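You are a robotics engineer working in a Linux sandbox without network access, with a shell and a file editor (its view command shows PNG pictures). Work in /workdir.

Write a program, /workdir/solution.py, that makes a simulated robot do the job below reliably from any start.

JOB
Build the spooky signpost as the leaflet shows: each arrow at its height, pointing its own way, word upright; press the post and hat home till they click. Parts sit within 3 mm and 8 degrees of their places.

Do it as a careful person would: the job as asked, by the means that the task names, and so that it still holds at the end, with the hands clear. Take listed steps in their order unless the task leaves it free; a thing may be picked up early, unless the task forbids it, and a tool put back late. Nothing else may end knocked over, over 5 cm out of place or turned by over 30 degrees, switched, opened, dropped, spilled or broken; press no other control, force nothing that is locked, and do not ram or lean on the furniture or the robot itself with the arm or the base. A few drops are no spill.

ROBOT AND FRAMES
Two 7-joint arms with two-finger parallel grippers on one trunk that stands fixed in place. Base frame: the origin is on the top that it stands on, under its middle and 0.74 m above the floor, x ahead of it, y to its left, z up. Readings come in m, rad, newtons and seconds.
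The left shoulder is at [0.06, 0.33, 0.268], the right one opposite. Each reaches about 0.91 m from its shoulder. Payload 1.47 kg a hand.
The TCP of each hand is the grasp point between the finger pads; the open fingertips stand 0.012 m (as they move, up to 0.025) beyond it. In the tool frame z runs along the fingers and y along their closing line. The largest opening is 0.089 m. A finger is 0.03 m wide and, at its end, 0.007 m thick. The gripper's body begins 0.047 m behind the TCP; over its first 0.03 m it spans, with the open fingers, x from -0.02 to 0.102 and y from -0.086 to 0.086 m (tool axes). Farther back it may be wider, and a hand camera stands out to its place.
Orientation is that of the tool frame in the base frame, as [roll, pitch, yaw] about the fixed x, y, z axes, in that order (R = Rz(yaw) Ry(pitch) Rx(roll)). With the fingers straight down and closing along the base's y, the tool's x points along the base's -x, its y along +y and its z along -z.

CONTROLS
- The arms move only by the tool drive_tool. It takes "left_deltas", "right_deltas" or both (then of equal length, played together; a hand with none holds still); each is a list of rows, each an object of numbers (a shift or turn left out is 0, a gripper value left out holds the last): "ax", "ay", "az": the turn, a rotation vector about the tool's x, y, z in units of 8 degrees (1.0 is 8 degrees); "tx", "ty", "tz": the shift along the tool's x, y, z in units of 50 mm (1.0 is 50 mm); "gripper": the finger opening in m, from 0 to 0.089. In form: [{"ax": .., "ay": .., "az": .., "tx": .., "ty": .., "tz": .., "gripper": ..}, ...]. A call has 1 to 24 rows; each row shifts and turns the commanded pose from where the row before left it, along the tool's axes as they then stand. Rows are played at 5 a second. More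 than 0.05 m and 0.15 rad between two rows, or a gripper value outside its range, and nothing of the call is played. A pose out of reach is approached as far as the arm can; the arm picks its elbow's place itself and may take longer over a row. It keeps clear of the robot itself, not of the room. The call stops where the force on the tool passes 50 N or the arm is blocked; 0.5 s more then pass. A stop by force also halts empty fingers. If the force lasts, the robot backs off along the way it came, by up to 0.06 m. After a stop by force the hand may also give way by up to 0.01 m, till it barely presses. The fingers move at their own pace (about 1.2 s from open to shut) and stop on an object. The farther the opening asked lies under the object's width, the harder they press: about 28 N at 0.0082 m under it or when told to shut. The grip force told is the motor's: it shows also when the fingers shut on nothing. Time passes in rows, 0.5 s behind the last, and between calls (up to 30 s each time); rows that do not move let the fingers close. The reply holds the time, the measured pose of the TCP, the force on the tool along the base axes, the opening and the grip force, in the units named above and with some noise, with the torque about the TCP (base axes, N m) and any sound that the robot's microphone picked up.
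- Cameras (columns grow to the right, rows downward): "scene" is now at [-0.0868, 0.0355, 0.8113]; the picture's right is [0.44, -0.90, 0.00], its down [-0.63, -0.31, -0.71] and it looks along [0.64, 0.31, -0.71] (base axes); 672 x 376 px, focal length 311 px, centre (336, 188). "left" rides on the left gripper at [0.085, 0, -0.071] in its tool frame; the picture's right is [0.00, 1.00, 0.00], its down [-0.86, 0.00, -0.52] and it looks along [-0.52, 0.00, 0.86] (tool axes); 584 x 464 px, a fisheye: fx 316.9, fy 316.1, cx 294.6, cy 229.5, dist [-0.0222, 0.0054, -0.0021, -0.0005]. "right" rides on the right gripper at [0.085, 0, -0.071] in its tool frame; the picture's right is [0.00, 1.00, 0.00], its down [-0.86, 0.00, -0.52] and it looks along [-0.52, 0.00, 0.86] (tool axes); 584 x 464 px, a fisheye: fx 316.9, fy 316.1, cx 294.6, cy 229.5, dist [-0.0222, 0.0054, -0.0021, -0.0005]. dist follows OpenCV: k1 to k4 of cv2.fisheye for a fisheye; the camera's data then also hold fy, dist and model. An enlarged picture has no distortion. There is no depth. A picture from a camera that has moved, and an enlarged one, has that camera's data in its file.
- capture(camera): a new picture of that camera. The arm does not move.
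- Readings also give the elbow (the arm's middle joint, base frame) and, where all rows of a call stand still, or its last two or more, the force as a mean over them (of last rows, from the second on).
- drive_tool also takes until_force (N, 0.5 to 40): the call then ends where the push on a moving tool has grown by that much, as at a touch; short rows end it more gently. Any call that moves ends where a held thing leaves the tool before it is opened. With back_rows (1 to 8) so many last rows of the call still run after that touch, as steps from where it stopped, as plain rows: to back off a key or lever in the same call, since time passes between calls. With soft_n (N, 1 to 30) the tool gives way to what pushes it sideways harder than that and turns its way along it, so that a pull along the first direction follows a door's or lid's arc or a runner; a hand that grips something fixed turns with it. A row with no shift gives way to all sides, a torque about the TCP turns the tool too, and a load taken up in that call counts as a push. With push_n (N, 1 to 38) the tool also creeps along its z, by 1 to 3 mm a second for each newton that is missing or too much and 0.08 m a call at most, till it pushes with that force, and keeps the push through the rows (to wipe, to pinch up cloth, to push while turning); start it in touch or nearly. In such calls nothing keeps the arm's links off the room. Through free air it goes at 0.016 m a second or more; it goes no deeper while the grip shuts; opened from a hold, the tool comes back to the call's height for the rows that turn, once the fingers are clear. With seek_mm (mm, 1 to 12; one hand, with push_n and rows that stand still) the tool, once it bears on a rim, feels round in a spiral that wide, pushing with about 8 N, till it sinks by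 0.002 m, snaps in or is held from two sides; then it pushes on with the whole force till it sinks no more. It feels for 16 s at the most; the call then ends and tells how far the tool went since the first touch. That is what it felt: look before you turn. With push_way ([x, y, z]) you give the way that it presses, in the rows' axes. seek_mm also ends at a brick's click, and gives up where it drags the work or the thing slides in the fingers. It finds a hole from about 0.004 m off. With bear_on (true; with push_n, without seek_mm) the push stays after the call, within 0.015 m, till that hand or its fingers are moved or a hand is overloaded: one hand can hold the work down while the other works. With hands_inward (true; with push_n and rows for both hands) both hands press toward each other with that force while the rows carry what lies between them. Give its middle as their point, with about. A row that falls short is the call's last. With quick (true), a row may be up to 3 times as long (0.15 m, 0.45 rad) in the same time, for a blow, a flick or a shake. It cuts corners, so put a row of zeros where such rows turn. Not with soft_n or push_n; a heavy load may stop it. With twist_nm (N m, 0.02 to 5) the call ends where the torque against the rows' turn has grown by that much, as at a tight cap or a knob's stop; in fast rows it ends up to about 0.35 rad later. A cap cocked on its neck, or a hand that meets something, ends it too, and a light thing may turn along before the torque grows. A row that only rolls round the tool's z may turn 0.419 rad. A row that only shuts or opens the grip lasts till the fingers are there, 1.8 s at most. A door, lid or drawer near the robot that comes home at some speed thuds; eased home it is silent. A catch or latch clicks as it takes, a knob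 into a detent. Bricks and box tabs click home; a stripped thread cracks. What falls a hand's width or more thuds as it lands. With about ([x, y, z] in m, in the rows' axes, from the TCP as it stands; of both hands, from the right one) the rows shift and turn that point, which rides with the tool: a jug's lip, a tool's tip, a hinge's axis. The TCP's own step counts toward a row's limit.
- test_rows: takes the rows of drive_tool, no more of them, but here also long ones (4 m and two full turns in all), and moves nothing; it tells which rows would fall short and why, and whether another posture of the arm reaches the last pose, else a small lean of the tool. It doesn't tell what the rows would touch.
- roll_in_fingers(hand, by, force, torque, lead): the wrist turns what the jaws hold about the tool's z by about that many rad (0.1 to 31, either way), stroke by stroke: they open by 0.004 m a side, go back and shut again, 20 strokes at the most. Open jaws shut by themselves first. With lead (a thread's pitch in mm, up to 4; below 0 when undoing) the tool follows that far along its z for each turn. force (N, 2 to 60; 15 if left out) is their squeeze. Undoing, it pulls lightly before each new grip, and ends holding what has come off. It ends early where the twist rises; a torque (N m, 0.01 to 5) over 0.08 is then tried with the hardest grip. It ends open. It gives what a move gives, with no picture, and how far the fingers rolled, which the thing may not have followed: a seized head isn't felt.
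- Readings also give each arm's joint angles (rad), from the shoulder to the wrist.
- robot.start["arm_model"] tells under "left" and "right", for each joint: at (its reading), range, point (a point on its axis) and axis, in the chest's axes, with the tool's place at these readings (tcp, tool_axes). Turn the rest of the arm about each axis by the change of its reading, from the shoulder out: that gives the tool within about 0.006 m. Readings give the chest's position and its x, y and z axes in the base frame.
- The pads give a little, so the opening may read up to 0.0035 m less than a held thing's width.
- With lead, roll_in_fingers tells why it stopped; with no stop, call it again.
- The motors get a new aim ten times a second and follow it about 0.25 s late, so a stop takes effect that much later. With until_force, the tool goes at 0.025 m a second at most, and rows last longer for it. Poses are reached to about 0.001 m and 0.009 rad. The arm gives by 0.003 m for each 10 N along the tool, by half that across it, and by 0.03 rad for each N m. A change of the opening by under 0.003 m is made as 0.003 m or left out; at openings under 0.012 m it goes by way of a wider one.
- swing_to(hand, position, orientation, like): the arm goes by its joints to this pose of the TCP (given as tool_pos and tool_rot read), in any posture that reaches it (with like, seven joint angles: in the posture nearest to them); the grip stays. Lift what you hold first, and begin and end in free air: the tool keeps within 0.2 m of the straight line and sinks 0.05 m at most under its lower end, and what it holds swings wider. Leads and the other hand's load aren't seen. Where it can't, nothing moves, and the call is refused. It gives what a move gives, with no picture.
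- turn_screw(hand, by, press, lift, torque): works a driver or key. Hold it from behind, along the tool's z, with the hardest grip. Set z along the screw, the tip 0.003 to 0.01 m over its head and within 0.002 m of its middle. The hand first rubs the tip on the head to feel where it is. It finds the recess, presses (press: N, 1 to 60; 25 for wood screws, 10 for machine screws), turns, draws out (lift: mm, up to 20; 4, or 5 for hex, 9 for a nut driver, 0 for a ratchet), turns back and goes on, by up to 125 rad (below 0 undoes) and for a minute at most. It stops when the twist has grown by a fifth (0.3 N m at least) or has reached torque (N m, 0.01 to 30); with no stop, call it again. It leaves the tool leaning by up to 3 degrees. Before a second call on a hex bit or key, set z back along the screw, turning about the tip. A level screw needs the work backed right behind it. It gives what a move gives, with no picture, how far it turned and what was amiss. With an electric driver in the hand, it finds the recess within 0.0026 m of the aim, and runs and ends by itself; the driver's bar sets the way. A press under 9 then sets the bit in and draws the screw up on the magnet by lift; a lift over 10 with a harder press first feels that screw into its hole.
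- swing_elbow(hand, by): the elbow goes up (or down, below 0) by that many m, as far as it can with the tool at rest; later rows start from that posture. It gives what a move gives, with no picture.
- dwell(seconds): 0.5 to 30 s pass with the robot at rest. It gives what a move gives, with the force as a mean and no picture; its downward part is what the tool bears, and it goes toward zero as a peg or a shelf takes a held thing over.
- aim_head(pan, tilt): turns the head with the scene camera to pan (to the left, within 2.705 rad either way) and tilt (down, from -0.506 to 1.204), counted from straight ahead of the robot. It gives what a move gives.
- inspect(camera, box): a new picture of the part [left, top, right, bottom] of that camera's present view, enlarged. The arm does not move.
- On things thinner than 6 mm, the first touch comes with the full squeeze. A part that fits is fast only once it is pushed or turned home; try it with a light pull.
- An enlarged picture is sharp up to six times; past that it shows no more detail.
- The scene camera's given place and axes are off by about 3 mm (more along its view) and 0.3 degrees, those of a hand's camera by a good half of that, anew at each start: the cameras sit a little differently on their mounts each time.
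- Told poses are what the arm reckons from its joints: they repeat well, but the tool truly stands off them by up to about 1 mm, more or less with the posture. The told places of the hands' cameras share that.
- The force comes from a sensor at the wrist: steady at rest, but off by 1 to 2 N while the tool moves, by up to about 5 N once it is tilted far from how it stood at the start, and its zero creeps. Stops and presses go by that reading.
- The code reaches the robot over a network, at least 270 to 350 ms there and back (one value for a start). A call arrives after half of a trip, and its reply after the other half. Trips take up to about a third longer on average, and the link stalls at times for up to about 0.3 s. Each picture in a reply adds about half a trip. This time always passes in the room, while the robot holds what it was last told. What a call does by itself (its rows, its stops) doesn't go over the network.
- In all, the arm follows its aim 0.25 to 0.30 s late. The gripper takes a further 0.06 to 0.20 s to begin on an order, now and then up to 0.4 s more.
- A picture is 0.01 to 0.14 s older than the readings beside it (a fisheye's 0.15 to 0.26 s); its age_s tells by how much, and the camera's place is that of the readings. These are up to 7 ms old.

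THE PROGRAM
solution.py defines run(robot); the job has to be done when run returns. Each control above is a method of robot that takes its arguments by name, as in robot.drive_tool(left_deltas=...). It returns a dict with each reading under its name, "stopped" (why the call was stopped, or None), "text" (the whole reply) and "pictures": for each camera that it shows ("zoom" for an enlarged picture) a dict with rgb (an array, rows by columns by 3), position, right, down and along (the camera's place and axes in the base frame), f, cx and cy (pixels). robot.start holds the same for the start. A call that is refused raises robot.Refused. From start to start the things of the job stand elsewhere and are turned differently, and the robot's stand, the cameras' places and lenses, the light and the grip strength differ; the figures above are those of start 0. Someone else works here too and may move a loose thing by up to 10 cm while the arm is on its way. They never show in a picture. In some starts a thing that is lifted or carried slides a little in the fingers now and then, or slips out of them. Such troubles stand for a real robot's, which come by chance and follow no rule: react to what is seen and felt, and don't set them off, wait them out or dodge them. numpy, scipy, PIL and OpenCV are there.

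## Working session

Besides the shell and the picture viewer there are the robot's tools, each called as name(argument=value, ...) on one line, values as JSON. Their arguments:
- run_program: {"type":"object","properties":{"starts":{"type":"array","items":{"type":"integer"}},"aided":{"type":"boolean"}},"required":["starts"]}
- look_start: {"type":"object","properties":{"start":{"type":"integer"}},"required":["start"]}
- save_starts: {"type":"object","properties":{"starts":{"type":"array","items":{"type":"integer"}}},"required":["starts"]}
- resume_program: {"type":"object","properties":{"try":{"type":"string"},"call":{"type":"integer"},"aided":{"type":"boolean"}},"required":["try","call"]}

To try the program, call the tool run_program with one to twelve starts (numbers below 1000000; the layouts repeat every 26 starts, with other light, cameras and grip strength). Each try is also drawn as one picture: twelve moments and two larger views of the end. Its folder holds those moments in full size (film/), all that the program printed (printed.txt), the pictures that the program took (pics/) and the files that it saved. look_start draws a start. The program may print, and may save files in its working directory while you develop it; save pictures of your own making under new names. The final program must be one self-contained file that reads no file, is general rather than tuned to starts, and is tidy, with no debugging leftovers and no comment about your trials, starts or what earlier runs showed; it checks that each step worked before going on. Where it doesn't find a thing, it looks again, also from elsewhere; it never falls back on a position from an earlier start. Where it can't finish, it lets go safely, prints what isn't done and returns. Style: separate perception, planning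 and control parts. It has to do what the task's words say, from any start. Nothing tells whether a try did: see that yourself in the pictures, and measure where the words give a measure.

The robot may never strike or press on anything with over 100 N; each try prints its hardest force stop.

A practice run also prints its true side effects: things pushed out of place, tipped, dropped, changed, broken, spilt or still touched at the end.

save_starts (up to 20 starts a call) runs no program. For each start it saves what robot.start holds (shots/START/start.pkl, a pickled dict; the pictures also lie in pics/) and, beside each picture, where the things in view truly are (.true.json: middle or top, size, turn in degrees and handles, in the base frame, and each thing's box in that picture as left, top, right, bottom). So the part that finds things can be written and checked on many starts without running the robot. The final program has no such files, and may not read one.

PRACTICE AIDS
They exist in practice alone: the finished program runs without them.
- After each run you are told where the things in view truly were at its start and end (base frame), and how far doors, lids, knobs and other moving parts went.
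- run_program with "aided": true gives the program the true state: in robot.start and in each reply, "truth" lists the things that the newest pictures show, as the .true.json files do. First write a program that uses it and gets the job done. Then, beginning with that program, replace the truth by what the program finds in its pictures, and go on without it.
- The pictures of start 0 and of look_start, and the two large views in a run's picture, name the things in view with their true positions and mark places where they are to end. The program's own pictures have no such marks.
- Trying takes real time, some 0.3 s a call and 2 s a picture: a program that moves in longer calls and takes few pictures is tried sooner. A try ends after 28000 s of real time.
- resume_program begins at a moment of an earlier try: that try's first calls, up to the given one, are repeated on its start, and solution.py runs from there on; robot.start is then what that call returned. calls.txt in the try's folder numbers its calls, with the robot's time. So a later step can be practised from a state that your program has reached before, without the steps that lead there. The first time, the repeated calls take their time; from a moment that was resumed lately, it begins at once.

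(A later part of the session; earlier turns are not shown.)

```bash
cd /workdir && cat src/50_space.py src/60_grips.py
```

```text
# ======================================================================================== planning

class Trouble(Exception):
    """A step did not work out."""


SHOULDER = np.array([0.06, 0.33, 0.268])
UPPER_ARM, FOREARM, WRIST_OFFSET, WRIST_TO_TCP, ARM_RADIUS = 0.2977, 0.3512, 0.076, 0.247, 0.05
CAMERA_AT = np.array([0.085, 0, -0.071])


def posture(tools):
    """Elbow, wrist, the last joint's angle and the wrist's bend for tool poses, with the elbow up."""
    along, position = tools[..., :3, 2], tools[..., :3, 3]
    knuckle = position - WRIST_TO_TCP * along
    elbow = SHOULDER + UPPER_ARM * Z
    for _ in range(4):
        inward = unit(elbow - knuckle - dot(elbow - knuckle, along)[..., None] * along)
        wrist = knuckle + WRIST_OFFSET * inward
        span = np.linalg.norm(wrist - SHOULDER, axis=-1, keepdims=True)
        outward = (wrist - SHOULDER) / span
        ahead = np.minimum((UPPER_ARM ** 2 - FOREARM ** 2 + span ** 2) / (2 * span), UPPER_ARM)
        elbow = (SHOULDER + ahead * outward
                 + np.sqrt(np.maximum(UPPER_ARM ** 2 - ahead ** 2, 0)) * unit(Z - outward[..., 2:] * outward))
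    roll = np.arctan2(-dot(inward, tools[..., :3, 1]), -dot(inward, tools[..., :3, 0]))
    return elbow, wrist, roll, np.arccos(np.clip(dot(unit(wrist - elbow), along), -1, 1))


def arm_line(tool):
    """Points along the arm's middle, with the housings that stand out to its left."""
    elbow, wrist, _, _ = posture(tool)
    elbow_side, wrist_side = 0.09 * unit(np.cross(Z, wrist - SHOULDER)), 0.065 * unit(np.cross(wrist - elbow, tool[:3, 2]))
    bend, forearm = elbow + 0.4 * (wrist - elbow), elbow + 0.7 * (wrist - elbow)
    stops = [apply(tool, -Z * 0.2), apply(tool, -Z * WRIST_TO_TCP), wrist, wrist + wrist_side, forearm, bend,
             bend + elbow_side, elbow + elbow_side, elbow, SHOULDER]
    return np.concatenate([np.linspace(a, b, 4) for a, b in zip(stops, stops[1:])])


def strain(tools):
    """A cost that grows near the arm's limits and is infinite beyond them."""
    _, wrist, roll, bend = posture(tools)
    span = np.linalg.norm(wrist - SHOULDER, axis=-1)
    spares = np.stack([(UPPER_ARM + FOREARM - 0.008 - span) / 0.03, (span - 0.2) / 0.05,
                       (165 * DEG - np.abs(roll)) / (25 * DEG), (140 * DEG - bend) / (20 * DEG),
                       (bend - 12 * DEG) / (15 * DEG)])
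    return np.where(spares.min(0) < 0, np.inf, 2 * np.sum(np.maximum(1 - spares, 0) ** 2, 0))


def downward(position, heading, lean=(0, 0, 0)):
    """The tool pose that points down with its x axis along a heading, then turned by a rotation vector."""
    return pose(position, lean) @ frame((0, 0, 0), (math.cos(heading), math.sin(heading), 0), -Z)


def heading_and_lean(tool):
    lean = swing(-Z, tool[:3, 2])
    x_axis = pose(turn=-lean)[:3, :3] @ tool[:3, 0]
    return math.atan2(x_axis[1], x_axis[0]), lean


def bearing(point):
    return math.atan2(point[1] - SHOULDER[1], point[0] - SHOULDER[0])


def tilt(tools):
    return np.arccos(np.clip(-tools[..., 2, 2], -1, 1))


def sweep(start, end, step=0.03):
    """Poses along a straight line, turning the way that keeps the last joint within its range."""
    (first, first_lean), (last, last_lean) = heading_and_lean(start), heading_and_lean(end)
    expected = posture(end)[2] - posture(start)[2] + bearing(end[:3, 3]) - bearing(start[:3, 3])
    turn = expected + wrap(last - first - expected)
    count = math.ceil(max(distance(start, end) / step, (abs(turn) + np.linalg.norm(last_lean - first_lean)) / 0.14, 1))
    return [downward(start[:3, 3] * (1 - s) + end[:3, 3] * s, first + turn * s, first_lean * (1 - s) + last_lean * s)
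            for s in np.arange(1, count + 1) / count]


def backed(tool, length):
    return tool @ pose(-Z * length)


def box_corners(boxes):
    return np.concatenate([boxes[:, picks, (0, 1, 2)] for picks in itertools.product((0, 1), repeat=3)])


def hand_gap(tool, opening, points):
    """How far the hand stays from these points."""
    local = apply(inverse(tool), points)
    local = local[np.all((local > (-0.08, -0.115, -0.2)) & (local < (0.135, 0.115, 0.05)), 1)]
    if len(local) == 0:
        return 0.025
    boxes = hand_boxes(opening)
    outside = np.maximum(boxes[:, None, 0] - local, local - boxes[:, None, 1]).clip(0)
    return min(0.025, math.sqrt(dot(outside, outside).min()))


def squeeze_cost(gap, least, ample):
    return np.inf if gap < least else 2 * max(0, (ample - gap) / (ample - least)) ** 2


class Space:
    """The room that the hand, what it holds and the arm have among the things, with one part left out."""

    def __init__(self, scene, without=None):
        self.scene, self.without = scene, without
        self.points = np.concatenate([[-Z]] + [apply(place, shape.cloud) for shape, place in scene.things(without)])
        self.tree = cKDTree(self.points)

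    def above_ground(self, tools, opening):
        corners = box_corners(hand_boxes(opening))
        corners = np.swapaxes(tools[..., :3, :3] @ corners.T, -1, -2) + tools[..., None, :3, 3]
        return np.min(corners[..., 2] - self.scene.ground(corners, border=4 * MM), -1)

    def arm_gap(self, tool):
        points = arm_line(tool)
        things = self.tree.query(points, distance_upper_bound=0.12)[0].min()
        return min(min(things, points[:, 2].min()) - ARM_RADIUS, self.wall_gap(points))

    def wall_gap(self, points):
        return WALL - apply(inverse(self.scene.board), points)[:, 1].max() - ARM_RADIUS

    def raised(self, tool, height):
        """The pose lifted to a height, and shifted if the arm would not reach it there or would come near the wall."""
        tool = shifted(tool, Z * max(0, height - tool[2, 3]))
        for _ in range(60):
            outward = posture(tool)[1] - SHOULDER
            if np.linalg.norm(outward) > UPPER_ARM + FOREARM - 0.01:
                tool = shifted(tool, -0.005 * unit(outward) * (1, 1, 0.2))
            elif self.wall_gap(arm_line(tool)) < 0.025:
                tool = shifted(tool, 0.005 * unit(outward * (1, 1, 0)))
            else:
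                break
        return tool

    def part_gap(self, points):
        return min(self.tree.query(points, distance_upper_bound=0.025)[0].min(), points[:, 2].min() - MAT_TOP)

    def gap(self, tool, opening):
        """The least distance of hand and arm from the things; the ground is not counted."""
        return min(hand_gap(tool, opening, self.points), self.arm_gap(tool))

    def free_gap(self, tool, opening, load=None):
        """The same in free air, with the ground and with a load, given as points in the tool frame."""
        gap = min(self.gap(tool, opening), self.above_ground(tool, opening))
        return gap if load is None else min(gap, self.part_gap(apply(tool, load)))

    def route(self, start, end, opening, load=None):
        """Poses that lead from start to end through free air, as low as there is room."""
        wanted = min(0.02, *(self.free_gap(tool, opening, load) - MM for tool in (start, end)))
        lowest = min(start[2, 3], end[2, 3])
        best, best_gap = None, -np.inf
        for height in [None, *np.arange(lowest + 0.02, max(lowest, 0.42) + 0.03, 0.04)]:
            stops = [start, end] if height is None else [start, self.raised(start, height), self.raised(end, height), end]
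            path = [tool for a, b in zip(stops, stops[1:]) for tool in sweep(a, b, 0.015)]
            gap = np.inf
            for tool in path:
                near_end = min(distance(tool, start), distance(tool, end))
                gap = min(gap, self.free_gap(tool, opening, load) - min(0.02, wanted + near_end / 8))
                if gap <= best_gap:
                    break
            if gap > best_gap:
                best, best_gap = stops, gap
            if gap >= 0:
                break
        if best_gap < -0.012:
            raise Trouble('there is no clear way')
        return [tool for a, b in zip(best, best[1:]) for tool in sweep(a, b)]

    def viewpoint(self, point, slant, range_, near, opening=WIDE_OPEN, subject=None, used=(), heading=None):
        """A tool pose whose camera sees a point from this range and this angle off the vertical.

        It is near the given pose or heading, unlike the used ones, and hides few of the subject's points.
        """
        things, best, least = self.scene.things(self.without), None, np.inf
        for turn, off_axis, farther in itertools.product(np.arange(24) * 15 * DEG, (30 * DEG, 12 * DEG), (1, 1.35)):
            tool = downward((0, 0, 0), turn) @ pose(turn=Y * (off_axis - slant))
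            sight = np.array([-math.sin(off_axis), 0, math.cos(off_axis)])
            tool = shifted(tool, point - apply(tool, CAMERA_AT + sight * range_ * farther))
            cost = strain(tool) + 3 * (farther - 1) + abs(off_axis - slant)
            cost += (0.3 * abs(posture(tool)[2] - posture(near)[2]) if heading is None else 3 * abs(wrap(turn - heading)))
            cost += sum(4 * max(0, 1 - abs(wrap(turn - heading_and_lean(other)[0]))) for other in used)
            if cost >= least or self.free_gap(tool, opening) < 0.018:
                continue
            cost += squeeze_cost(self.arm_gap(tool), 0, 0.06)
            if subject is not None:
                cost += 5 * np.mean(np.any([behind_shape(subject, apply(tool, CAMERA_AT), *thing) for thing in things], 0))
            if cost < least:
                best, least = tool, cost
        if best is None:
            raise Trouble('there is no room to look')
        return best


HOVER, LIFT = 55 * MM, 10 * MM
SLIDE_COST = 1 / (25 * MM)


@dataclass
class Grip:
    """The tool's pose in a part's frame and the part's width there."""
    tool: np.ndarray
    width: float
    cost: float = 0.0


@dataclass
class Target:
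    """Where a part may be let go: poses with their costs, the straight way down to them and the most it may slide."""
    poses: np.ndarray
    costs: np.ndarray
    entry: float
    slide: float = 0.0
    final: bool = False
    tilt_cost: float = 1.0


@dataclass
class Pick:
    """The part's pose, its grip, the tool's pose for it and the opening on the way there."""
    part: np.ndarray
    grip: Grip
    tool: np.ndarray
    opening: float


@dataclass
class Place:
    """The part's pose and how far above it the fingers let go."""
    part: np.ndarray
    slide: float
    target: Target


@functools.cache
def grips_of(kind):
    """The grips whose pads cover enough of a pinch."""
    grips = []
    for pinch, pitch in itertools.product(kind.pinches, np.arange(0, 360, 10) * DEG):
        approach = pose(turn=pinch.axis * pitch)[:3, :3] @ np.cross(pinch.axis, X)
        touched = np.array(list(itertools.product(np.linspace(-1, 1, 7), repeat=3))) * pinch.half_size
        for side in (1, -1)[:1 + kind.symmetry % 2]:
            centred = frame(np.array(pinch.middle) * MM, np.cross(side * pinch.axis, approach), approach)
            local = touched @ centred[:3, :3]
            for offset, inset in itertools.product((0, -6, 6, -10, 10, -12, 12), (1, 2.2, 3.4, 5.5, 8.3, 12, 18)):
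                to_side, to_tip = 16 - np.abs(local[:, 0] + offset), inset - local[:, 2]
                share = np.mean((to_side > 0.5) & (to_tip > 0.5) & (to_side + to_tip > 3.5))
                if share > 0.4:
                    tool = centred @ pose((-offset * MM, 0, inset * MM - fingertip(pinch.width * MM)))
                    cost = pinch.cost + 2 * (1 - share) + abs(offset) / 30 + 0.5 * max(0, 1 - inset / 12)
                    grips.append(Grip(tool, pinch.width * MM, cost))
    return grips


def seat_target(scene, part):
    poses = np.array([scene.goal(part) @ spin for spin in part.kind.spins])
    slide = 0 if part.clicks else max(0, part.entry - 16 * MM)
    return Target(poses, np.zeros(len(poses)), part.entry, slide, final=True, tilt_cost=3 if part.clicks else 0.7)


def layover_target(space, part):
    """Places on the freest spot of the mat."""
    scene = space.scene
    spots = apply(scene.board, [(u, v, 0.02) for u in np.arange(-0.17, 0.18, 0.02) for v in np.arange(-0.15, 0.03, 0.02)])
    room = np.minimum(space.tree.query(spots)[0], 0.1) - np.abs(np.linalg.norm(spots - SHOULDER, axis=1) - 0.53) / 6
    options = [(scene.resting(part.shape, heading @ turn, spots[np.argmax(room)]), cost)
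               for turn, cost in part.kind.layovers for heading in tipped(*range(0, 360, 20), axis=Z)]
    options = [(place, cost) for place, cost in options
               if space.tree.query(apply(place, part.shape.cloud))[0].min() > 6 * MM] or options
    return Target(np.array([place for place, _ in options]), np.array([cost for _, cost in options]), 15 * MM)


def pose_costs(space, tools, opening, tilt_cost=1.0):
    """What reach, tilt and the ground make of tool poses."""
    costs = np.full(tools.shape[:-2], np.inf)
    usable = tilt(tools) < 75 * DEG
    usable[usable] = space.above_ground(tools[usable], opening) > 1.3 * MM
    costs[usable] = strain(tools[usable]) + tilt_cost * (tilt(tools[usable]) / (30 * DEG)) ** 2
    return costs


def cheapest(bounds, judge, enough=0.4, below=np.inf):
    """The (cost, result) that is about the cheapest; judge(index, limit) never gives less than the index's bound."""
    best = (below, None)
    for index in np.argsort(bounds, kind='stable'):
        if bounds[index] + enough >= best[0]:
            break
        cost, result = judge(index, best[0])
        if cost < best[0]:
            best = (cost, result)
    return best if best[1] is not None else (np.inf, None)


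def released(width):
    return width + 9 * MM


def plan_place(space, grip, target, below=np.inf):
    """The cost and the best way of bringing a gripped part to a target."""
    tools = target.poses @ grip.tool
    bounds = target.costs + pose_costs(space, tools, grip.width, target.tilt_cost)
    opened = released(grip.width)
    slides = np.arange(0, target.slide + MM, 5 * MM)
    if target.slide:
        post = apply(target.poses[0], np.outer(np.linspace(0, target.entry, 40), Z))
        slides = list(itertools.dropwhile(
            lambda slide: hand_gap(shifted(tools[0], Z * slide), grip.width, post) < 10 * MM, slides))
    bounds += slides[0] * SLIDE_COST if len(slides) else np.inf

    def judge(index, limit):
        def above(height):
            return shifted(tools[index], Z * height)

        def gap_at(height):
            return min(hand_gap(above(height), opening, space.points) for opening in (grip.width, opened))

        slide = next((slide for slide in slides if bounds[index] + (slide - slides[0]) * SLIDE_COST < limit
                      and gap_at(slide) > (3 * MM if slide else MM)), None)
        if slide is None:
            return np.inf, None
        top = above(target.entry + 25 * MM)
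        way = [gap_at(height) for height in np.arange(slide + 6 * MM, target.entry + 15 * MM, 12 * MM)]
        way += [hand_gap(backed(above(slide), length * MM), opened, space.points) for length in (8, 20, 40)]
        cost = bounds[index] + (slide - slides[0]) * SLIDE_COST + strain(top) + squeeze_cost(min(way), 2.5 * MM, 5 * MM)
        cost += squeeze_cost(min(space.arm_gap(above(slide)), space.arm_gap(top)), 5 * MM, 30 * MM)
        return cost, Place(target.poses[index], slide, target)
    return cheapest(bounds, judge, below=below)


def lifted(tool, height):
    """The two poses by which a gripped part is taken away."""
    up = shifted(tool, Z * height)
    return up, backed(up, HOVER - LIFT)


def judge_pick(space, part, place, grip, tool, lift):
    """The cost of the room round a pick, and the pick."""
    own = apply(place, part.shape.cloud)
    if hand_gap(place @ grip.tool, grip.width + 3 * MM, own) < 0.9 * MM:
        return np.inf, None
    sideways = abs(math.sin(angle(tool[:3, 1], (place @ grip.tool)[:3, 1]))) * 40 * MM
    best = (np.inf, None)
    for room, cost in ((16 * MM, 0), (8 * MM, 0.8)):
        opening = grip.width + room + sideways
        gap = hand_gap(tool, opening, space.points)
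        if gap < 2.5 * MM or best[0] <= cost or space.above_ground(tool, opening) < MM:
            continue
        way = [backed(tool, length) for length in (0, 12 * MM, 30 * MM, HOVER)]
        if min(hand_gap(step, opening, own) for step in way) < 0.9 * MM:
            continue
        gap = min(gap, *(hand_gap(step, opening, space.points) for step in way[1:]),
                  *(hand_gap(step, grip.width, space.points) for step in lifted(tool, lift)))
        cost += squeeze_cost(gap, 2.5 * MM, 12 * MM)
        if cost < best[0]:
            best = (cost, Pick(place, grip, tool, opening))
    if best[1] is None:
        return best
    return best[0] + strain(backed(tool, HOVER)) + squeeze_cost(space.arm_gap(tool), 5 * MM, 30 * MM), best[1]


def plan_pick(space, part, target, lift, leans=(0,), near=None):
    """The best pick, if any, from which the part can be brought to the target.

    A lean tips the tool sideways to reach farther; near is a tool pose to stay close to.
    """
    grips = grips_of(part.kind)
    places = np.array([part.pose @ spin for spin in part.kind.spins for _ in leans])
    tips = np.array([turned(np.eye(4), X * lean * DEG, Z * 0.017) for _ in part.kind.spins for lean in leans])
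    in_part = np.array([grip.tool for grip in grips])[:, None]
    tools = places @ in_part @ tips
    pick_bounds, place_bounds = np.zeros(tools.shape[:2]), np.zeros(len(grips))
    for width in {grip.width for grip in grips}:
        these = np.array([grip.width == width for grip in grips])
        pick_bounds[these] = pose_costs(space, tools[these], width) + np.tile(np.abs(leans) / 8, part.kind.symmetry)
        these &= np.isfinite(pick_bounds).any(1)
        costs = pose_costs(space, target.poses @ in_part[these], width, target.tilt_cost)
        place_bounds[these] = np.min(costs + target.costs, 1)
    if near is not None:
        pick_bounds += 0.5 * np.linalg.norm(tools[..., :3, :3] - near[:3, :3], axis=(2, 3)).clip(0, 1.5)

    def judge(index, limit):
        grip = grips[index]
        limit -= grip.cost
        place_cost, _ = plan_place(space, grip, target, below=limit - pick_bounds[index].min())
        if place_cost == np.inf:
            return np.inf, None

        def judge_spin(spin, _):
            cost, pick = judge_pick(space, part, places[spin], grip, tools[index, spin], lift)
            return cost + pick_bounds[index, spin], pick
        pick_cost, pick = cheapest(pick_bounds[index], judge_spin, 0.2, limit - place_cost)
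        return grip.cost + pick_cost + place_cost, pick
    return cheapest(np.array([grip.cost for grip in grips]) + pick_bounds.min(1) + place_bounds, judge)[1]


def choose_pick(scene, part, near=None):
    """A pick that leads to the part's seat, else one that leads to a better place on the mat."""
    space, leans = Space(scene, part), (0, -10, 10, -20, 20, -30, 30)
    seat, lift = seat_target(scene, part), scene.lift(part)
    pick = plan_pick(space, part, seat, lift, near=near) or plan_pick(space, part, seat, lift, leans, near)
    pick = pick or plan_pick(space, part, layover_target(space, part), lift, leans, near)
    if pick is None:
        raise Trouble('there is no way to grip it')
    return pick


def plan_delivery(space, part, grip):
    """The best way to the seat for a part as it is held, else to a place on the mat."""
    place = plan_place(space, grip, seat_target(space.scene, part))[1] or plan_place(space, grip, layover_target(space, part))[1]
    if place is None:
        raise Trouble('there is no way to put it down')
    return place


def standoff(space, part, grip, place):
    """A tool pose near the start of the way down, from which the camera sees past the held part to where it goes."""
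    mouth = apply(place.part, [(x, y, place.target.entry - z) for x in (-6 * MM, 6 * MM) for y in (-6 * MM, 6 * MM)
                               for z in (0, 8 * MM)])
    load = apply(inverse(grip.tool), part.shape.cloud)

    def cost(tool):
        view = Picture(None, tool @ pose(CAMERA_AT), None, tool, grip.width)
        hidden = behind_hand(mouth, view) | behind_shape(mouth, view.eye, part.shape, tool @ inverse(grip.tool))
        return 4 * hidden.mean() + strain(tool) + squeeze_cost(space.free_gap(tool, grip.width, load), 6 * MM, 18 * MM)
    above = shifted(place.part @ grip.tool, Z * (place.target.entry + 22 * MM))
    shifts = [np.zeros(3)] + [turn[:3, 0] * size * MM for turn in tipped(*range(0, 360, 45), axis=Z) for size in (15, 30)]
    return min((shifted(above, shift) for shift in shifts), key=lambda tool: cost(tool) + distance(tool, above) / 0.06)


def way_out(space, tool, opening):
    """Poses that take the open hand away from the things till there is room to open it wide."""
    path = []
    while len(path) < 40 and space.free_gap(tool, WIDE_OPEN) < 20 * MM:
        ways = (-tool[:3, 2], Z, unit(Z - tool[:3, 2]))
        tool = max((shifted(tool, way * 8 * MM) for way in ways),
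                   key=lambda step: min(hand_gap(step, opening, space.points), 3 * MM))
        path.append(tool)
    return path
```

```bash
cd /workdir && cat src/70_control.py src/80_job.py
```

```text
# ========================================================================================= control

class Slipped(Trouble):
    """The held part has left the fingers."""


def tool_pose(reading, side):
    return pose(reading[side + '_tool_pos'], Rotation.from_euler('xyz', reading[side + '_tool_rot']).as_rotvec())


def camera_pose(shot):
    return frame(shot['position'], shot['right'], shot['along'])


def rows_along(start, path):
    """The rows of drive_tool that lead through these poses."""
    rows = []
    for a, b in zip([start, *path], path):
        values = np.r_[apply(inverse(a), b[:3, 3]) / 0.05, turn_between(a, b) / (8 * DEG)]
        rows.append(dict(zip(('tx', 'ty', 'tz', 'ax', 'ay', 'az'), values.tolist())))
    return rows


class Hand:
    """One arm with its gripper and its camera; aim is the pose that the arm is told to hold."""

    def __init__(self, robot, side):
        self.robot, self.side = robot, side
        self.clicked = False
        self.take(robot.start)
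        self.aim, self.force_zero = self.tool, np.zeros(3)
        shot = robot.start['pictures'][side]
        self.told_mount = inverse(self.tool) @ camera_pose(shot)
        self.mount_error = np.eye(4)
        self.size = np.array(shot['rgb'].shape[1::-1])
        self.lens = self.picture(shot).lens

    def take(self, reading):
        self.reading = reading
        self.tool = tool_pose(reading, self.side)
        self.opening = float(np.clip(reading[self.side + '_grip_width'], 0, WIDE_OPEN))
        for sound in re.findall('snap|click|pop', str(reading.get('heard'))):
            self.clicked = sound != 'pop'

    @property
    def height(self):
        return self.tool[2, 3]

    def drive(self, rows, **options):
        """Plays rows and tells whether they ran to their end."""
        for first in range(0, len(rows), 24):
            self.take(self.robot.drive_tool(**{self.side + '_deltas': rows[first:first + 24]}, **options))
            stopped = self.reading['stopped']
            if stopped or 'push_n' in options:
                self.aim = self.tool
            if stopped and 'left the tool' in stopped:
                raise Slipped('it slipped out of the fingers')
            if stopped:
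                return False
        return True

    def travel(self, path, pause=0, **options):
        """Leads the aim through a path; tells whether it got to the end."""
        rows, self.aim = rows_along(self.aim, path) + [{}] * pause, path[-1]
        return self.drive(rows, **options)

    def follow(self, path):
        """Moves through free air and comes to rest."""
        if not self.travel(sweep(self.aim, path[0]) + path[1:], pause=1):
            raise Trouble(f"the hand was stopped ({self.reading['stopped']})")
        if distance(self.tool, path[-1]) > 10 * MM:
            self.aim = self.tool
            raise Trouble('the hand did not get there')
        self.aim = halfway(self.aim, self.tool)

    def move(self, goal, step=0.02):
        self.follow(sweep(self.aim, goal, step))

    def settle(self, goal):
        """Moves to a pose nearby and takes out what is left of the way."""
        for _ in range(3):
            self.move(goal)
            if distance(self.tool, goal) < 0.5 * MM:
                return

    def tuck_elbow(self):
        """Keeps the upper arm rolled so that the elbow leans away from the wall as it goes back; needs free air."""
        angles = np.array(self.reading[self.side + '_joint angles'])
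        if not 0 < angles[2] < 0.55:
            like = angles + (0.35 - angles[2]) * np.array([-1, 0, 1, 0, 0, 0, 0])
            turn = Rotation.from_matrix(self.aim[:3, :3]).as_euler('xyz')
            with contextlib.suppress(self.robot.Refused):
                self.take(self.robot.swing_to(hand=self.side, position=self.aim[:3, 3].tolist(),
                                              orientation=turn.tolist(), like=like.tolist()))

    def feel(self, shift, step, force=5.0):
        """Shifts the tool in steps till it meets something; tells whether it went all the way."""
        return self.travel(sweep(self.aim, shifted(self.aim, shift), step), until_force=force)

    def force(self):
        """The force on the tool at rest, counted from the last tare."""
        self.drive([{}] * 3)
        return np.array(self.reading[self.side + '_force']) - self.force_zero

    def tare(self):
        self.force_zero = self.force_zero + self.force()

    def give_way(self):
        """Yields to what pushes the tool sideways; gives the force that it felt."""
        force = self.force()
        sideways = np.linalg.norm(force[:2])
        if sideways > 1:
            self.travel([shifted(self.aim, unit(force * (1, 1, 0)) * min(0.22 * sideways, 1.5) * MM)])
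        return force

    def ease_down(self, height, stride, limit=7.0):
        """Lowers the tool to a height stride by stride, giving way sideways; tells whether it got there."""
        force, stalls = np.zeros(3), 0
        while self.height > height + 0.8 * MM and not self.clicked:
            before = self.height
            self.feel(-Z * min(stride, before - height), max(stride / 5, 1.2 * MM), max(2.0, limit - max(force[2], 0)))
            force = self.give_way()
            if before - self.height < 0.7 * MM:
                stalls += 1 if np.linalg.norm(force[:2]) > 1 else 2
            if stalls > 3:
                return False
        return True

    def seek(self):
        """Feels round on a rim till the held part sinks in."""
        self.drive([{}] * 6, push_n=10, seek_mm=4, push_way=(-self.tool[2, :3]).tolist())

    def press(self):
        """Presses down harder and harder till there is a click or the force is as high as it may be."""
        force = np.zeros(3)
        for _ in range(30):
            if self.clicked or force[2] > 44 or not self.travel([shifted(self.aim, -Z * (2.5 if force[2] < 32 else 1) * MM)]):
                break
            force = self.give_way()
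        self.travel(sweep(self.aim, self.tool, 5 * MM))

    def set_opening(self, opening):
        self.drive([{'gripper': float(np.clip(opening, 0, WIDE_OPEN))}])

    def picture(self, shot):
        told = camera_pose(shot)
        self.tool = told @ inverse(self.told_mount)
        lens = {key: shot[key] for key in ('f', 'fy', 'cx', 'cy', 'dist') if key in shot}
        return Picture(np.asarray(shot['rgb']), told @ self.mount_error, lens, self.tool, self.opening)

    def capture(self):
        return self.picture(self.robot.capture(camera=self.side)['pictures'][self.side])

    def zoom(self, points, border=0.0):
        """An enlarged picture of these points, with a border in metres."""
        view = Picture(None, self.tool @ self.told_mount @ self.mount_error, self.lens)
        pixels = view.project(points)
        low, high = pixels.min(0), pixels.max(0)
        half = (high - low).max() / 2 + border * self.lens['f'] / np.linalg.norm(np.mean(points, 0) - view.eye)
        half = np.clip(half, 49, 170)
        middle = np.clip((low + high) / 2, half, self.size - half)
        box = [int(value) for value in (*(middle - half), *(middle + half))]
        return self.picture(self.robot.inspect(camera=self.side, box=box)['pictures']['zoom'])


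# ========================================================================================= the job

LOOKOUTS = ((0.47, 0.35, 0.46), (0.5, 0.15, 0.46), (0.45, 0.5, 0.46))
OUTLOOKS = ((0, -0.07), (0.17, -0.1), (-0.17, -0.1), (0, -0.2))
PARKING = np.array([0.36, -0.36, 0.33])
SURE, ATTEMPTS = 0.5, 10
SHIFTED = np.array([0.01, 0.01, 1e-5, 1e-4, 1e-4, 0.01])
THREADED = np.array([4e-4, 4e-4, 0.005, 0.05, 0.05, 0.05])


class Scout:
    """Takes the hand's camera to where it sees what is asked for and keeps the scene up to date."""

    def __init__(self, hand, scene):
        self.hand, self.scene = hand, scene

    def go(self, tool, load=None):
        """Takes the hand to a pose through free air, minding the elbow on the way."""
        hand, space = self.hand, Space(self.scene)
        path = space.route(hand.tool, tool, hand.opening, load)
        for first in range(0, len(path), 12):
            if space.free_gap(hand.tool, hand.opening, load) > 15 * MM:
                hand.tuck_elbow()
            hand.follow(path[first:first + 12])

    def view(self, points, slant, range_, border, without=None, **wishes):
        """An enlarged picture of these points from a good viewpoint."""
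        middle = (points.min(0) + points.max(0)) / 2
        self.go(Space(self.scene, without).viewpoint(middle, slant, range_, self.hand.tool, self.hand.opening, **wishes))
        return self.hand.zoom(points, border)

    def find_kit(self):
        """Finds the mat, what lies on it and how the camera sits on its mount."""
        scene, hand = self.scene, self.hand
        for eye in LOOKOUTS:
            tool = downward((0, 0, 0), 110 * DEG) @ pose(turn=Y * 15 * DEG)
            tool = shifted(tool, eye - apply(tool, CAMERA_AT))
            up = shifted(hand.tool, Z * max(0, 0.33 - hand.tool[2, 3]))
            hand.follow(sweep(hand.tool, up) + sweep(up, tool))
            board = find_board(hand.capture())
            if board.score > SURE:
                break
        else:
            raise Trouble('the kit is not to be seen')
        scene.board = level(board.pose, 0)
        scene.post.pose = scene.board @ HOLDER
        self.search(lambda: scene.base is not None, 'the base')
        for _ in range(3):
            if self.calibrate():
                return
            self.survey(OUTLOOKS[0])
        raise Trouble('the base is not seen well enough')

    def calibrate(self):
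        scene, hand = self.scene, self.hand
        hand.mount_error = np.eye(4)
        pictures = [self.view(apply(scene.base, BASE.cloud), 22 * DEG, 0.2, 8 * MM, heading=heading * DEG)
                    for heading in (-110, -20, 70, 140)]
        error, base = calibrate(pictures, scene.base, scene.others())
        if base.score < 0.4:
            return False
        hand.mount_error = error
        ways = [level(base.pose, MAT_TOP) @ turn for turn in tipped(0, 180, axis=Z)]
        scene.base = max(ways, key=lambda way: agreement(pictures, PEG, way, scene.others()))
        return True

    def search(self, found, name):
        """Surveys the table from one place after the other till found() holds."""
        for outlook in OUTLOOKS:
            self.survey(outlook)
            if found():
                return
        raise Trouble(f'{name} is not to be seen')

    def survey(self, outlook):
        """Looks down on the table round a spot of the mat and notes where the base and the loose parts are."""
        scene, hand, spot = self.scene, self.hand, np.r_[outlook, 0]
        heading = math.atan2(-scene.board[1, 1], -scene.board[0, 1])
        self.go(Space(scene).viewpoint(apply(scene.board, spot), 8 * DEG, 0.42, hand.tool, hand.opening, heading=heading))
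        corners = np.array([(-0.11, -0.11, 0), (0.11, -0.11, 0), (0.11, 0.11, 0), (-0.11, 0.11, 0)])
        pictures = [hand.capture()] + [hand.zoom(apply(scene.board, spot + (u, v, 0) + corners))
                                       for u in (-0.2, 0, 0.2) for v in (0.1, -0.1)]
        survey = Survey(from_above(pictures, scene.board, spot[:2] - (0.33, 0.21), spot[:2] + (0.33, 0.21)), scene)
        survey.note_signpost()
        survey.note_loose_parts()

    def look_closely(self, part):
        """A picture that confirms where a loose part lies; it is searched for if it is not where it was."""
        used = []
        for _ in range(4):
            if part.pose is None:
                self.search(lambda: part.pose is not None, 'it')
            points = apply(part.pose, part.shape.cloud)
            range_ = 0.12 + 0.85 * np.max(part.shape.high - part.shape.low)
            picture = self.view(points, 35 * DEG, range_, 12 * MM, part, subject=points[::len(points) // 40], used=used)
            fit = locate_loose(picture, self.scene, part)
            part.pose = fit.pose if fit.score > SURE else None
            if part.pose is not None:
                return picture
            used.append(self.hand.tool)
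        raise Trouble('it is not seen well enough')

    def look_again(self, part, earlier):
        """Refines a part's pose with a new picture; tells whether it still lies where it did."""
        picture = self.hand.zoom(apply(part.pose, part.shape.cloud), 12 * MM)
        others = self.scene.things(part)
        fit = refine([earlier, picture], part.shape, part.pose, LEANING, others)
        part.pose = fit.pose
        return agreement([picture], part.shape, fit.pose, others) > 0.35

    def look_at_mouth(self, part, held):
        """Corrects the signpost's place by the spot that a held part goes to; tells whether it was seen."""
        scene = self.scene
        mouth = apply(scene.goal(part), Z * part.entry)
        size = 25 * MM if part.on_post else 60 * MM
        picture = self.hand.zoom(mouth + np.array([-Z, Z * 0.2]) * size * part.on_post, size)
        fit = locate([picture], Group(scene.signpost(), mouth), [np.eye(4)], 8 * MM, SHIFTED, [*scene.others(), held])
        if fit.score < 0.4:
            return False
        scene.move_signpost(fit.pose)
        if part.on_post:
            fit = refine([picture], POST, scene.post.pose, SHIFTED * (1, 1, 1, 1, 1, 0.01), [*scene.things(scene.post), held],
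                         spans=(3.5, 2.2, 1.5, 1.5))
            if fit.score > SURE:
                scene.move_signpost(fit.pose @ inverse(scene.post.pose))
        return True

    def look_at_signpost(self, part, used=()):
        """Corrects the signpost's place from the side; it is searched for if it is not where it was."""
        scene = self.scene
        for _ in range(3):
            subject = apply(scene.goal(part), part.shape.cloud)
            points = np.concatenate([apply(scene.base, BASE.cloud), [apply(scene.base, Z * (POST_TOP + 0.03))]])
            picture = self.view(points, 55 * DEG, 0.3, 5 * MM, part, subject=subject[::len(subject) // 40], used=used)
            others = scene.others()
            fit = locate([picture], Group(scene.signpost(), apply(scene.base, Z * 0.06)), [np.eye(4)], 15 * MM, FLAT, others)
            if fit.score > SURE:
                scene.move_signpost(level(fit.pose, 0))
                return picture
            used = [*used, self.hand.tool]
            self.survey(OUTLOOKS[0])
        raise Trouble('the signpost is not seen well enough')

    def look_at_seat(self, part):
        """The part's pose if it is seen on its seat or on the way down to it."""
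        scene, used = self.scene, []
        for _ in range(2):
            whole = self.look_at_signpost(part, used)
            goal, others = scene.goal(part), scene.things(part)
            close = self.hand.zoom(apply(goal, part.shape.cloud), 12 * MM)
            fit = locate([close], part.shape, [goal @ spin for spin in seen_spins(part.kind)], 0, THREADED, others)
            if fit.score < 0.6:
                guesses = [shifted(goal, Z * height) for height in np.arange(2 * MM, part.entry + 5 * MM, 2 * MM)]
                fit = best_fit([fit, locate([whole], part.shape, guesses, 2 * MM, THREADED, others)])
            if fit.score > SURE:
                return fit.pose
            used.append(self.hand.tool)
        return None


class Job:
    """Fetches, fits and checks the parts in the leaflet's order."""

    def __init__(self, robot):
        self.robot, self.scene = robot, Scene()
        self.hand = Hand(robot, 'left')
        self.scout = Scout(self.hand, self.scene)
        self.grip = None

    def build(self):
        part = None
        try:
            self.park_right_arm()
            self.hand.set_opening(WIDE_OPEN)
            self.scout.find_kit()
            for part in self.scene.parts:
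                self.complete(part)
        except (Trouble, self.robot.Refused) as trouble:
            print(f"Giving up{f' on the {part.name}' if part else ''}: {trouble}.")
        self.leave(part)
        missing = [part.name for part in self.scene.parts if not part.done]
        print('Not done: ' + ', '.join(missing) + '.' if missing else 'The signpost is built.')

    def park_right_arm(self):
        right = Hand(self.robot, 'right')
        up = shifted(right.tool, Z * max(0, PARKING[2] - right.tool[2, 3]))
        stops = [*np.linspace(right.tool[:3, 3], up[:3, 3], 6), *np.linspace(up[:3, 3], PARKING, 18)]
        right.travel([shifted(up, stop - up[:3, 3]) for stop in stops])

    def complete(self, part):
        """Brings a part onto its seat, trying anew when a step fails."""
        perhaps_home, self.hand.clicked = False, False
        for _ in range(ATTEMPTS):
            try:
                if self.grip is None:
                    self.clear_hand()
                    if perhaps_home and self.check(part):
                        return
                    perhaps_home = False
                    self.grasp(part)
                perhaps_home = True
                perhaps_home = self.fit(part)
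            except Slipped as trouble:
                print(f'The {part.name}: {trouble}.')
                self.grip, part.pose = None, None
            except Trouble as trouble:
                print(f'The {part.name}: {trouble}.')
        raise Trouble('too many attempts have failed')

    def clear_hand(self):
        """Draws the empty hand away from the things and opens it wide."""
        path = way_out(Space(self.scene), self.hand.tool, self.hand.opening)
        if path:
            self.hand.follow(path)
        self.hand.set_opening(WIDE_OPEN)

    def check(self, part):
        """Looks whether the part is home."""
        part.pose = None
        part.pose = self.scout.look_at_seat(part)
        if part.pose is not None:
            offset, turn = part.misfit(self.scene.goal(part))
            part.done = offset < 2 * MM and turn < 6 * DEG and self.hand.clicked >= part.clicks
        return part.done

    def grasp(self, part):
        """Finds a part and grips it."""
        hand, scene = self.hand, self.scene
        earlier = self.scout.look_closely(part)
        pick = choose_pick(scene, part)
        self.scout.go(backed(pick.tool, HOVER))
        if not self.scout.look_again(part, earlier):
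            part.pose = None
            raise Trouble('it is no longer where it was')
        pick = choose_pick(scene, part, near=pick.tool)
        hand.set_opening(pick.opening)
        self.scout.go(backed(pick.tool, HOVER))
        hand.settle(backed(pick.tool, HOVER))
        reached = hand.feel(pick.tool[:3, 2] * (HOVER - 2 * MM), 5 * MM)
        if reached:
            hand.settle(pick.tool)
            hand.set_opening(pick.grip.width - 9 * MM)
        if not reached or abs(hand.opening - pick.grip.width) > 3.5 * MM:
            hand.set_opening(pick.opening)
            hand.move(backed(pick.tool, HOVER))
            part.pose = None
            raise Trouble('the fingers did not get hold of it' if reached else 'something is in the way of the fingers')
        missed = apply(inverse(pick.tool), hand.tool[:3, 3]) * (1, 0, 1)
        self.grip = Grip(pick.grip.tool @ pose(missed), hand.opening)

    def fit(self, part):
        """Takes the gripped part to its seat and tells so, or puts it down where it can be gripped better."""
        hand, scene = self.hand, self.scene
        if part.pose is not None and part.clicks and distance(part.pose, scene.goal(part)) < part.entry - 3 * MM:
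            hand.tare()
            hand.press()
            self.let_go(part, scene.goal(part))
            return True
        if part.pose is not None:
            up, away = lifted(hand.tool, scene.lift(part))
            part.pose = None
            hand.follow(sweep(hand.tool, up, 10 * MM) + sweep(up, away, 15 * MM))
        self.look_at_load(part)
        for _ in range(6):
            place = plan_delivery(Space(scene), part, self.grip)
            if self.approach(part, place) and self.lower(part, place):
                self.let_go(part, shifted(place.part, Z * place.slide))
                return place.target.final
        raise Trouble('it does not go onto its seat')

    def look_at_load(self, part):
        """Measures how the part sits in the fingers; gives its shape and pose."""
        hand = self.hand
        hand.drive([{}])
        if hand.opening < self.grip.width - 4 * MM:
            raise Slipped('it is no longer in the fingers')
        expected = inverse(self.grip.tool)
        fit = locate_held(hand.zoom(apply(hand.tool @ expected, part.shape.cloud), 10 * MM), part.shape, expected)
        self.grip = Grip(inverse(fit.pose), hand.opening)
        return part.shape, hand.tool @ fit.pose

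    def approach(self, part, place):
        """Carries the part to just above its place and looks at both; tells whether the plan still holds."""
        scene, planned = self.scene, place.part @ self.grip.tool
        self.scout.go(standoff(Space(scene), part, self.grip, place), apply(inverse(self.grip.tool), part.shape.cloud))
        held = self.look_at_load(part)
        if place.target.final:
            before = scene.base
            if not self.scout.look_at_mouth(part, held):
                self.scout.look_at_signpost(part)
                return False
            place.part = scene.base @ inverse(before) @ place.part
        goal = place.part @ self.grip.tool
        return distance(goal, planned) < 4 * MM and np.linalg.norm(turn_between(goal, planned)) < 3 * DEG

    def lower(self, part, place):
        """Lowers the held part, pressing it home if it is one that clicks; tells whether it can be let go."""
        hand, goal, entry = self.hand, place.part @ self.grip.tool, place.target.entry
        hand.move(shifted(goal, Z * (entry + 14 * MM)))
        hand.settle(shifted(goal, Z * (entry + 4 * MM)))
        hand.tare()
        end = goal[2, 3] + place.slide
        if hand.ease_down(max(end, goal[2, 3] + entry - 12 * MM), 4 * MM):
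            hand.ease_down(end, 25 * MM)
        if not place.target.final:
            return True
        entered = goal[2, 3] + entry - min(10 * MM, entry / 2)
        if hand.height > entered and not place.slide and not hand.clicked:
            hand.seek()
        if hand.height > entered and not hand.clicked:
            hand.move(shifted(hand.tool, Z * 20 * MM), 10 * MM)
            return False
        if part.clicks:
            hand.press()
        return True

    def let_go(self, part, place):
        self.hand.set_opening(released(self.grip.width))
        self.grip, part.pose = None, place

    def leave(self, part):
        """Puts down what is still held and takes the hand up and away."""
        hand = self.hand
        try:
            if self.grip is not None:
                hand.feel(-Z * hand.tool[2, 3], 5 * MM)
                hand.set_opening(released(self.grip.width))
            self.clear_hand()
            self.scout.go(Space(self.scene).raised(hand.tool, 0.3))
        except (Trouble, self.robot.Refused) as trouble:
            print(f'The hand could not be taken away: {trouble}.')


def run(robot):
    Job(robot).build()
```

```bash
cd /workdir && cat dev_log.py off.py mont.py
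```

```text
# ---- development hooks (not part of the final program)
import pickle as _pk, time as _time, traceback as _tb, os as _os
np.set_printoptions(precision=1, suppress=True, linewidth=200)
_S = dict(call=0, pic=0, t=0.0, truth={}, job=None)
_log = open('log.txt', 'w')
def _say(*a):
    print('%6.1f c%d' % (_S['t'], _S['call']), *a, file=_log, flush=True)
def _show(T, ref=None):
    A = T if ref is None else inverse(ref) @ T
    return '%s ypr%s' % (A[:3, 3] * 1000, Rotation.from_matrix(A[:3, :3]).as_euler('ZYX', degrees=True))
class _Robot:
    def __init__(s, r): s._r = r; s.start = r.start; s.Refused = r.Refused
    def __getattr__(s, name):
        f = getattr(s._r, name)
        def g(**k):
            r = f(**k); _S['call'] += 1; _S['t'] = r.get('time', _S['t']) or _S['t']
            if r.get('truth'): _S['truth'] = r['truth']
            if name == 'drive_tool':
                o = {a: b for a, b in k.items() if 'deltas' not in a}; rows = k.get('left_deltas') or k.get('right_deltas')
                if 'push_n' in o or r['stopped'] or r.get('heard') or 0 <= rows[0].get('gripper', 1) < 0.02:
                    _say('  drive', len(rows), {a: (np.round(b, 2).tolist()) for a, b in o.items()}, 'pos', np.array(r['left_tool_pos']) * 1000, 'F', np.array(r['left_force']), 'w %.1f' % (r['left_grip_width'] * 1000), 'STOP ' + r['stopped'].split(': ', 1)[-1][:50] if r['stopped'] else '', 'HEARD %s' % r['heard'] if r.get('heard') else '')
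                    if 'push_n' in o: _say('    ', [l for l in r['text'].split('\n') if not l.startswith(('left_', 'right_', 'chest', 'head', 'time'))][:4])
            if name in ('drive_tool', 'swing_to') and _S['job'] and _S['job'].scene.board is not None:
                q = np.array(r['left_joint angles']); e = np.array(r['left_elbow']); b = _S['job'].scene.board
                side = np.array([-math.sin(-q[0] - q[2]), math.cos(-q[0] - q[2]), 0]); v = apply(inverse(b), e + 0.09 * side)[1] + 0.05
                _S['v'] = max(_S.get('v', 0), v)
                if v > 0.52 or abs(q[6]) > 3: _say('  ', name, 'q', np.round(q, 2).tolist(), 'wall v %.3f' % v, r['stopped'] or '', 'off', (tool_pose(r, 'left') - _S['job'].hand.aim)[:3, 3] * 1000)
            return r
        return g
def _wrap(owner, name, after=None, before=None):
    f = getattr(owner, name) if owner else globals()[name]
    def g(*a, **k):
        if before: before(*a, **k)
        t = _time.process_time()
        try: r = f(*a, **k)
        except Exception as e:
            _say(name, 'raised', repr(e)); raise
        if after: _say(name, after(r, *a, **k), '(%.1fs)' % (_time.process_time() - t))
        return r
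    if owner: setattr(owner, name, g)
    else: globals()[name] = g
def _keep(r, hand, shot):
    _S['pic'] += 1; r.number = _S['pic']; j = _S['job']
    if j is not None:
        sc = j.scene; _os.makedirs('pk', exist_ok=True)
        _pk.dump(dict(jpg=cv2.imencode('.jpg', r.rgb[:, :, ::-1], [1, 97, cv2.IMWRITE_JPEG_SAMPLING_FACTOR, cv2.IMWRITE_JPEG_SAMPLING_FACTOR_444])[1], camera=r.camera, lens=r.lens, tool=r.tool, opening=r.opening, board=sc.board, base=sc.base,
                      parts=[(p.pose, p.done) for p in sc.parts], grip=None if j.grip is None else (j.grip.tool, j.grip.width), truth=_S['truth'], call=_S['call']), open('pk/%03d.pkl' % _S['pic'], 'wb'))
    return '#%d' % _S['pic']
_NAMES = {id(ARROW): 'arrow sign', id(RING): 'spacer ring', id(HAT): 'witch hat', id(PUMPKIN): 'ghost pumpkin', id(POST): 'square post', id(BASE): 'signpost base'}
def _err(shape, place):
    c = apply(place, shape.middle); t = [t for t in _S['truth'] if t['name'] == _NAMES.get(id(shape))]
    if not t: return ''
    t = min(t, key=lambda t: np.linalg.norm(c - t['centre']))
    return 'ERR%s tilt %.1f/%.1f' % ((c - t['centre']) * 1000, angle(place[:3, 2], Z) / DEG, t.get('tilt', -1))
def _fit(r, *a, **k):
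    shape = next((s for s in a if isinstance(s, Shape)), None) or next((p.shape for p in a if isinstance(p, Part)), None)
    if isinstance(shape, Group): return 'group %.2f shift%s turn %.2f' % (r.score, (apply(r.pose, shape.middle) - shape.middle) * 1000, turn_between(np.eye(4), r.pose)[2] / DEG)
    return '%.2f %s %s' % (r.score, _show(r.pose), _err(shape, r.pose) if shape else '')
_wrap(Hand, 'picture', _keep)
_wrap(None, 'find_board', _fit)
_wrap(None, 'calibrate', lambda r, *a: 'mount %s base %.2f %s' % (_show(r[0]), r[1].score, _err(BASE, r[1].pose)))
_wrap(None, 'locate_loose', _fit)
_wrap(None, 'locate_held', lambda r, p, s, e: '%.2f change %s %s' % (r.score, _show(r.pose, e), _err(s, p.tool @ r.pose)))
_wrap(None, 'choose_pick', lambda r, sc, p, *a, **k: 'w%.0f open %.0f tilt %.0f cost %.1f inpart %s' % (r.grip.width * 1000, r.opening * 1000, tilt(r.tool) / DEG, r.grip.cost, _show(r.grip.tool)))
_wrap(None, 'plan_delivery', lambda r, sp, p, g: 'final %s slide %.0f tilt %.0f' % (r.target.final, r.slide * 1000, tilt(r.part @ g.tool) / DEG))
_wrap(Survey, 'find', lambda r, s, kind, col, *a: col + ' ' + ' '.join('%.2f%s' % (f.score, apply(f.pose, kind.shape.middle) * 1000) for f in r))
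_wrap(Scout, 'look_at_mouth', lambda r, s, p, h: '%s post %s' % (r, _err(POST, s.scene.post.pose) if p.on_post else _err(BASE, s.scene.base)))
_wrap(Scout, 'look_again', lambda r, s, p, e: '%s %s %s' % (r, _show(p.pose), _err(p.shape, p.pose)))
_wrap(Scout, 'look_at_seat', lambda r, s, p: 'None' if r is None else _show(r, s.scene.goal(p)) + _err(p.shape, r))
_wrap(Job, 'complete', before=lambda s, p: _say('=====', p.name))
_wrap(Job, 'lower', lambda r, s, p, pl: '%s at %s slide %.0f' % (r, (s.hand.tool - pl.part @ s.grip.tool)[:3, 3] * 1000, pl.slide * 1000), lambda s, p, pl: _S.update(goal=pl.part @ s.grip.tool))
_wrap(Hand, 'give_way', lambda r, h: 'at %s F %s' % ((h.tool - _S.get('goal', h.tool))[:3, 3] * 1000, r))
for _n in ('grasp', 'fit', 'check'): _wrap(Job, _n, lambda r, *a: r)
_locate = locate
def locate(pictures, shape, *a, **k):
    r = _locate(pictures, shape, *a, **k)
    if _tb.extract_stack()[-2].name.startswith(('look', 'note')): _say('  locate in', _tb.extract_stack()[-2].name, _fit(r, shape))
    return r
def run(robot):
    job = Job(_Robot(robot)); _S['job'] = job
    try: job.build()
    except Exception:
        _say(_tb.format_exc()); print('CRASH', _tb.format_exc()[-300:])
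    _say('end; cpu %.0f, wall v %.3f' % (_time.process_time(), _S.get('v', 0)))
from sol import *
import sol, json, cam as C
from mont import montage
np.set_printoptions(precision=2,suppress=True,linewidth=160)
def loadpic(png,fix=np.eye(4),hand=None):
    d=C.load(png);cam=frame(d['position'],d['right'],d['along'])
    return Picture(d['rgb'],cam@fix,{k:d[k] for k in('f','fy','cx','cy','dist') if k in d},*(hand or ()))
def draw(pic,things,gamma=0.7,others=()):
    im=(255*(pic.rgb[:,:,::-1]/255.)**gamma).astype(np.uint8).copy()
    for sh,pl in things:
        _,px,_=outline(pic,sh,pl,others,most=400)
        for p in px: cv2.circle(im,(int(round(p[0]*16)),int(round(p[1]*16))),12,(0,0,255),-1,cv2.LINE_AA,4)
    return im
def show(T,ref=np.eye(4)):
    A=inverse(ref)@T
    return '%s ypr %s'%(A[:3,3]*1000,Rotation.from_matrix(A[:3,:3]).as_euler('ZYX',degrees=True))
import pickle,glob
def data(n):
    d=pickle.load(open(sorted(glob.glob(f'runs/*_start{n}/data.pkl'))[-1],'rb'))
    for k in('first','fingers'): d[k]=Picture(*d[k])
    for k in('tiles','cal'): d[k]=[Picture(*p) for p in d[k]]
    b=[t for t in d['truth'] if t['name']=='signpost base'][0];d['board']=pose((*b['centre'][:2],0),Z*b['yaw']*DEG)
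    return d
def bgr(p): return np.ascontiguousarray((p.rgb if hasattr(p,'rgb') else p)[:,:,::-1])
def pk(run,n):
    f=glob.glob(f'runs/{run:03d}_*/pk/{n:03d}.pkl')[0];d=pickle.load(open(f,'rb'))
    p=Picture(np.ascontiguousarray(cv2.imdecode(d['jpg'],1)[:,:,::-1]),d['camera'],d['lens'],d['tool'],d['opening'])
    sc=Scene();sc.board,sc.base=d['board'],d['base']
    for q,(pose_,done) in zip(sc.parts,d['parts']):q.pose,q.done=pose_,done
    p.scene,p.grip,p.truth,p.call=sc,d['grip'],d['truth'],d['call'];return p
def sheet(run,ns,cols=4,scale=.7,gamma=.7,out='v/a.png'):
    ims=[]
    for n in ns:
        im=draw(pk(run,n),[],gamma);im=cv2.resize(im,(600,600));cv2.putText(im,'#%d'%n,(5,25),0,.9,(0,0,255),2);ims.append(im)
    montage(ims,cols,out,scale)
import sys,cv2,numpy as np
def montage(files,cols,out,scale=1.0):
    ims=[cv2.imread(f) if isinstance(f,str) else f for f in files]
    ims=[cv2.resize(i,None,fx=scale,fy=scale,interpolation=cv2.INTER_AREA if scale<1 else cv2.INTER_CUBIC) for i in ims]
    h=max(i.shape[0] for i in ims); w=max(i.shape[1] for i in ims)
    rows=(len(ims)+cols-1)//cols
    M=np.zeros((rows*h,cols*w,3),np.uint8)
    for k,i in enumerate(ims):
        M[k//cols*h:k//cols*h+i.shape[0],k%cols*w:k%cols*w+i.shape[1]]=i
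    cv2.imwrite(out,M)
if __name__=='__main__':
    montage(sys.argv[4:],int(sys.argv[1]),sys.argv[3],float(sys.argv[2]))
```

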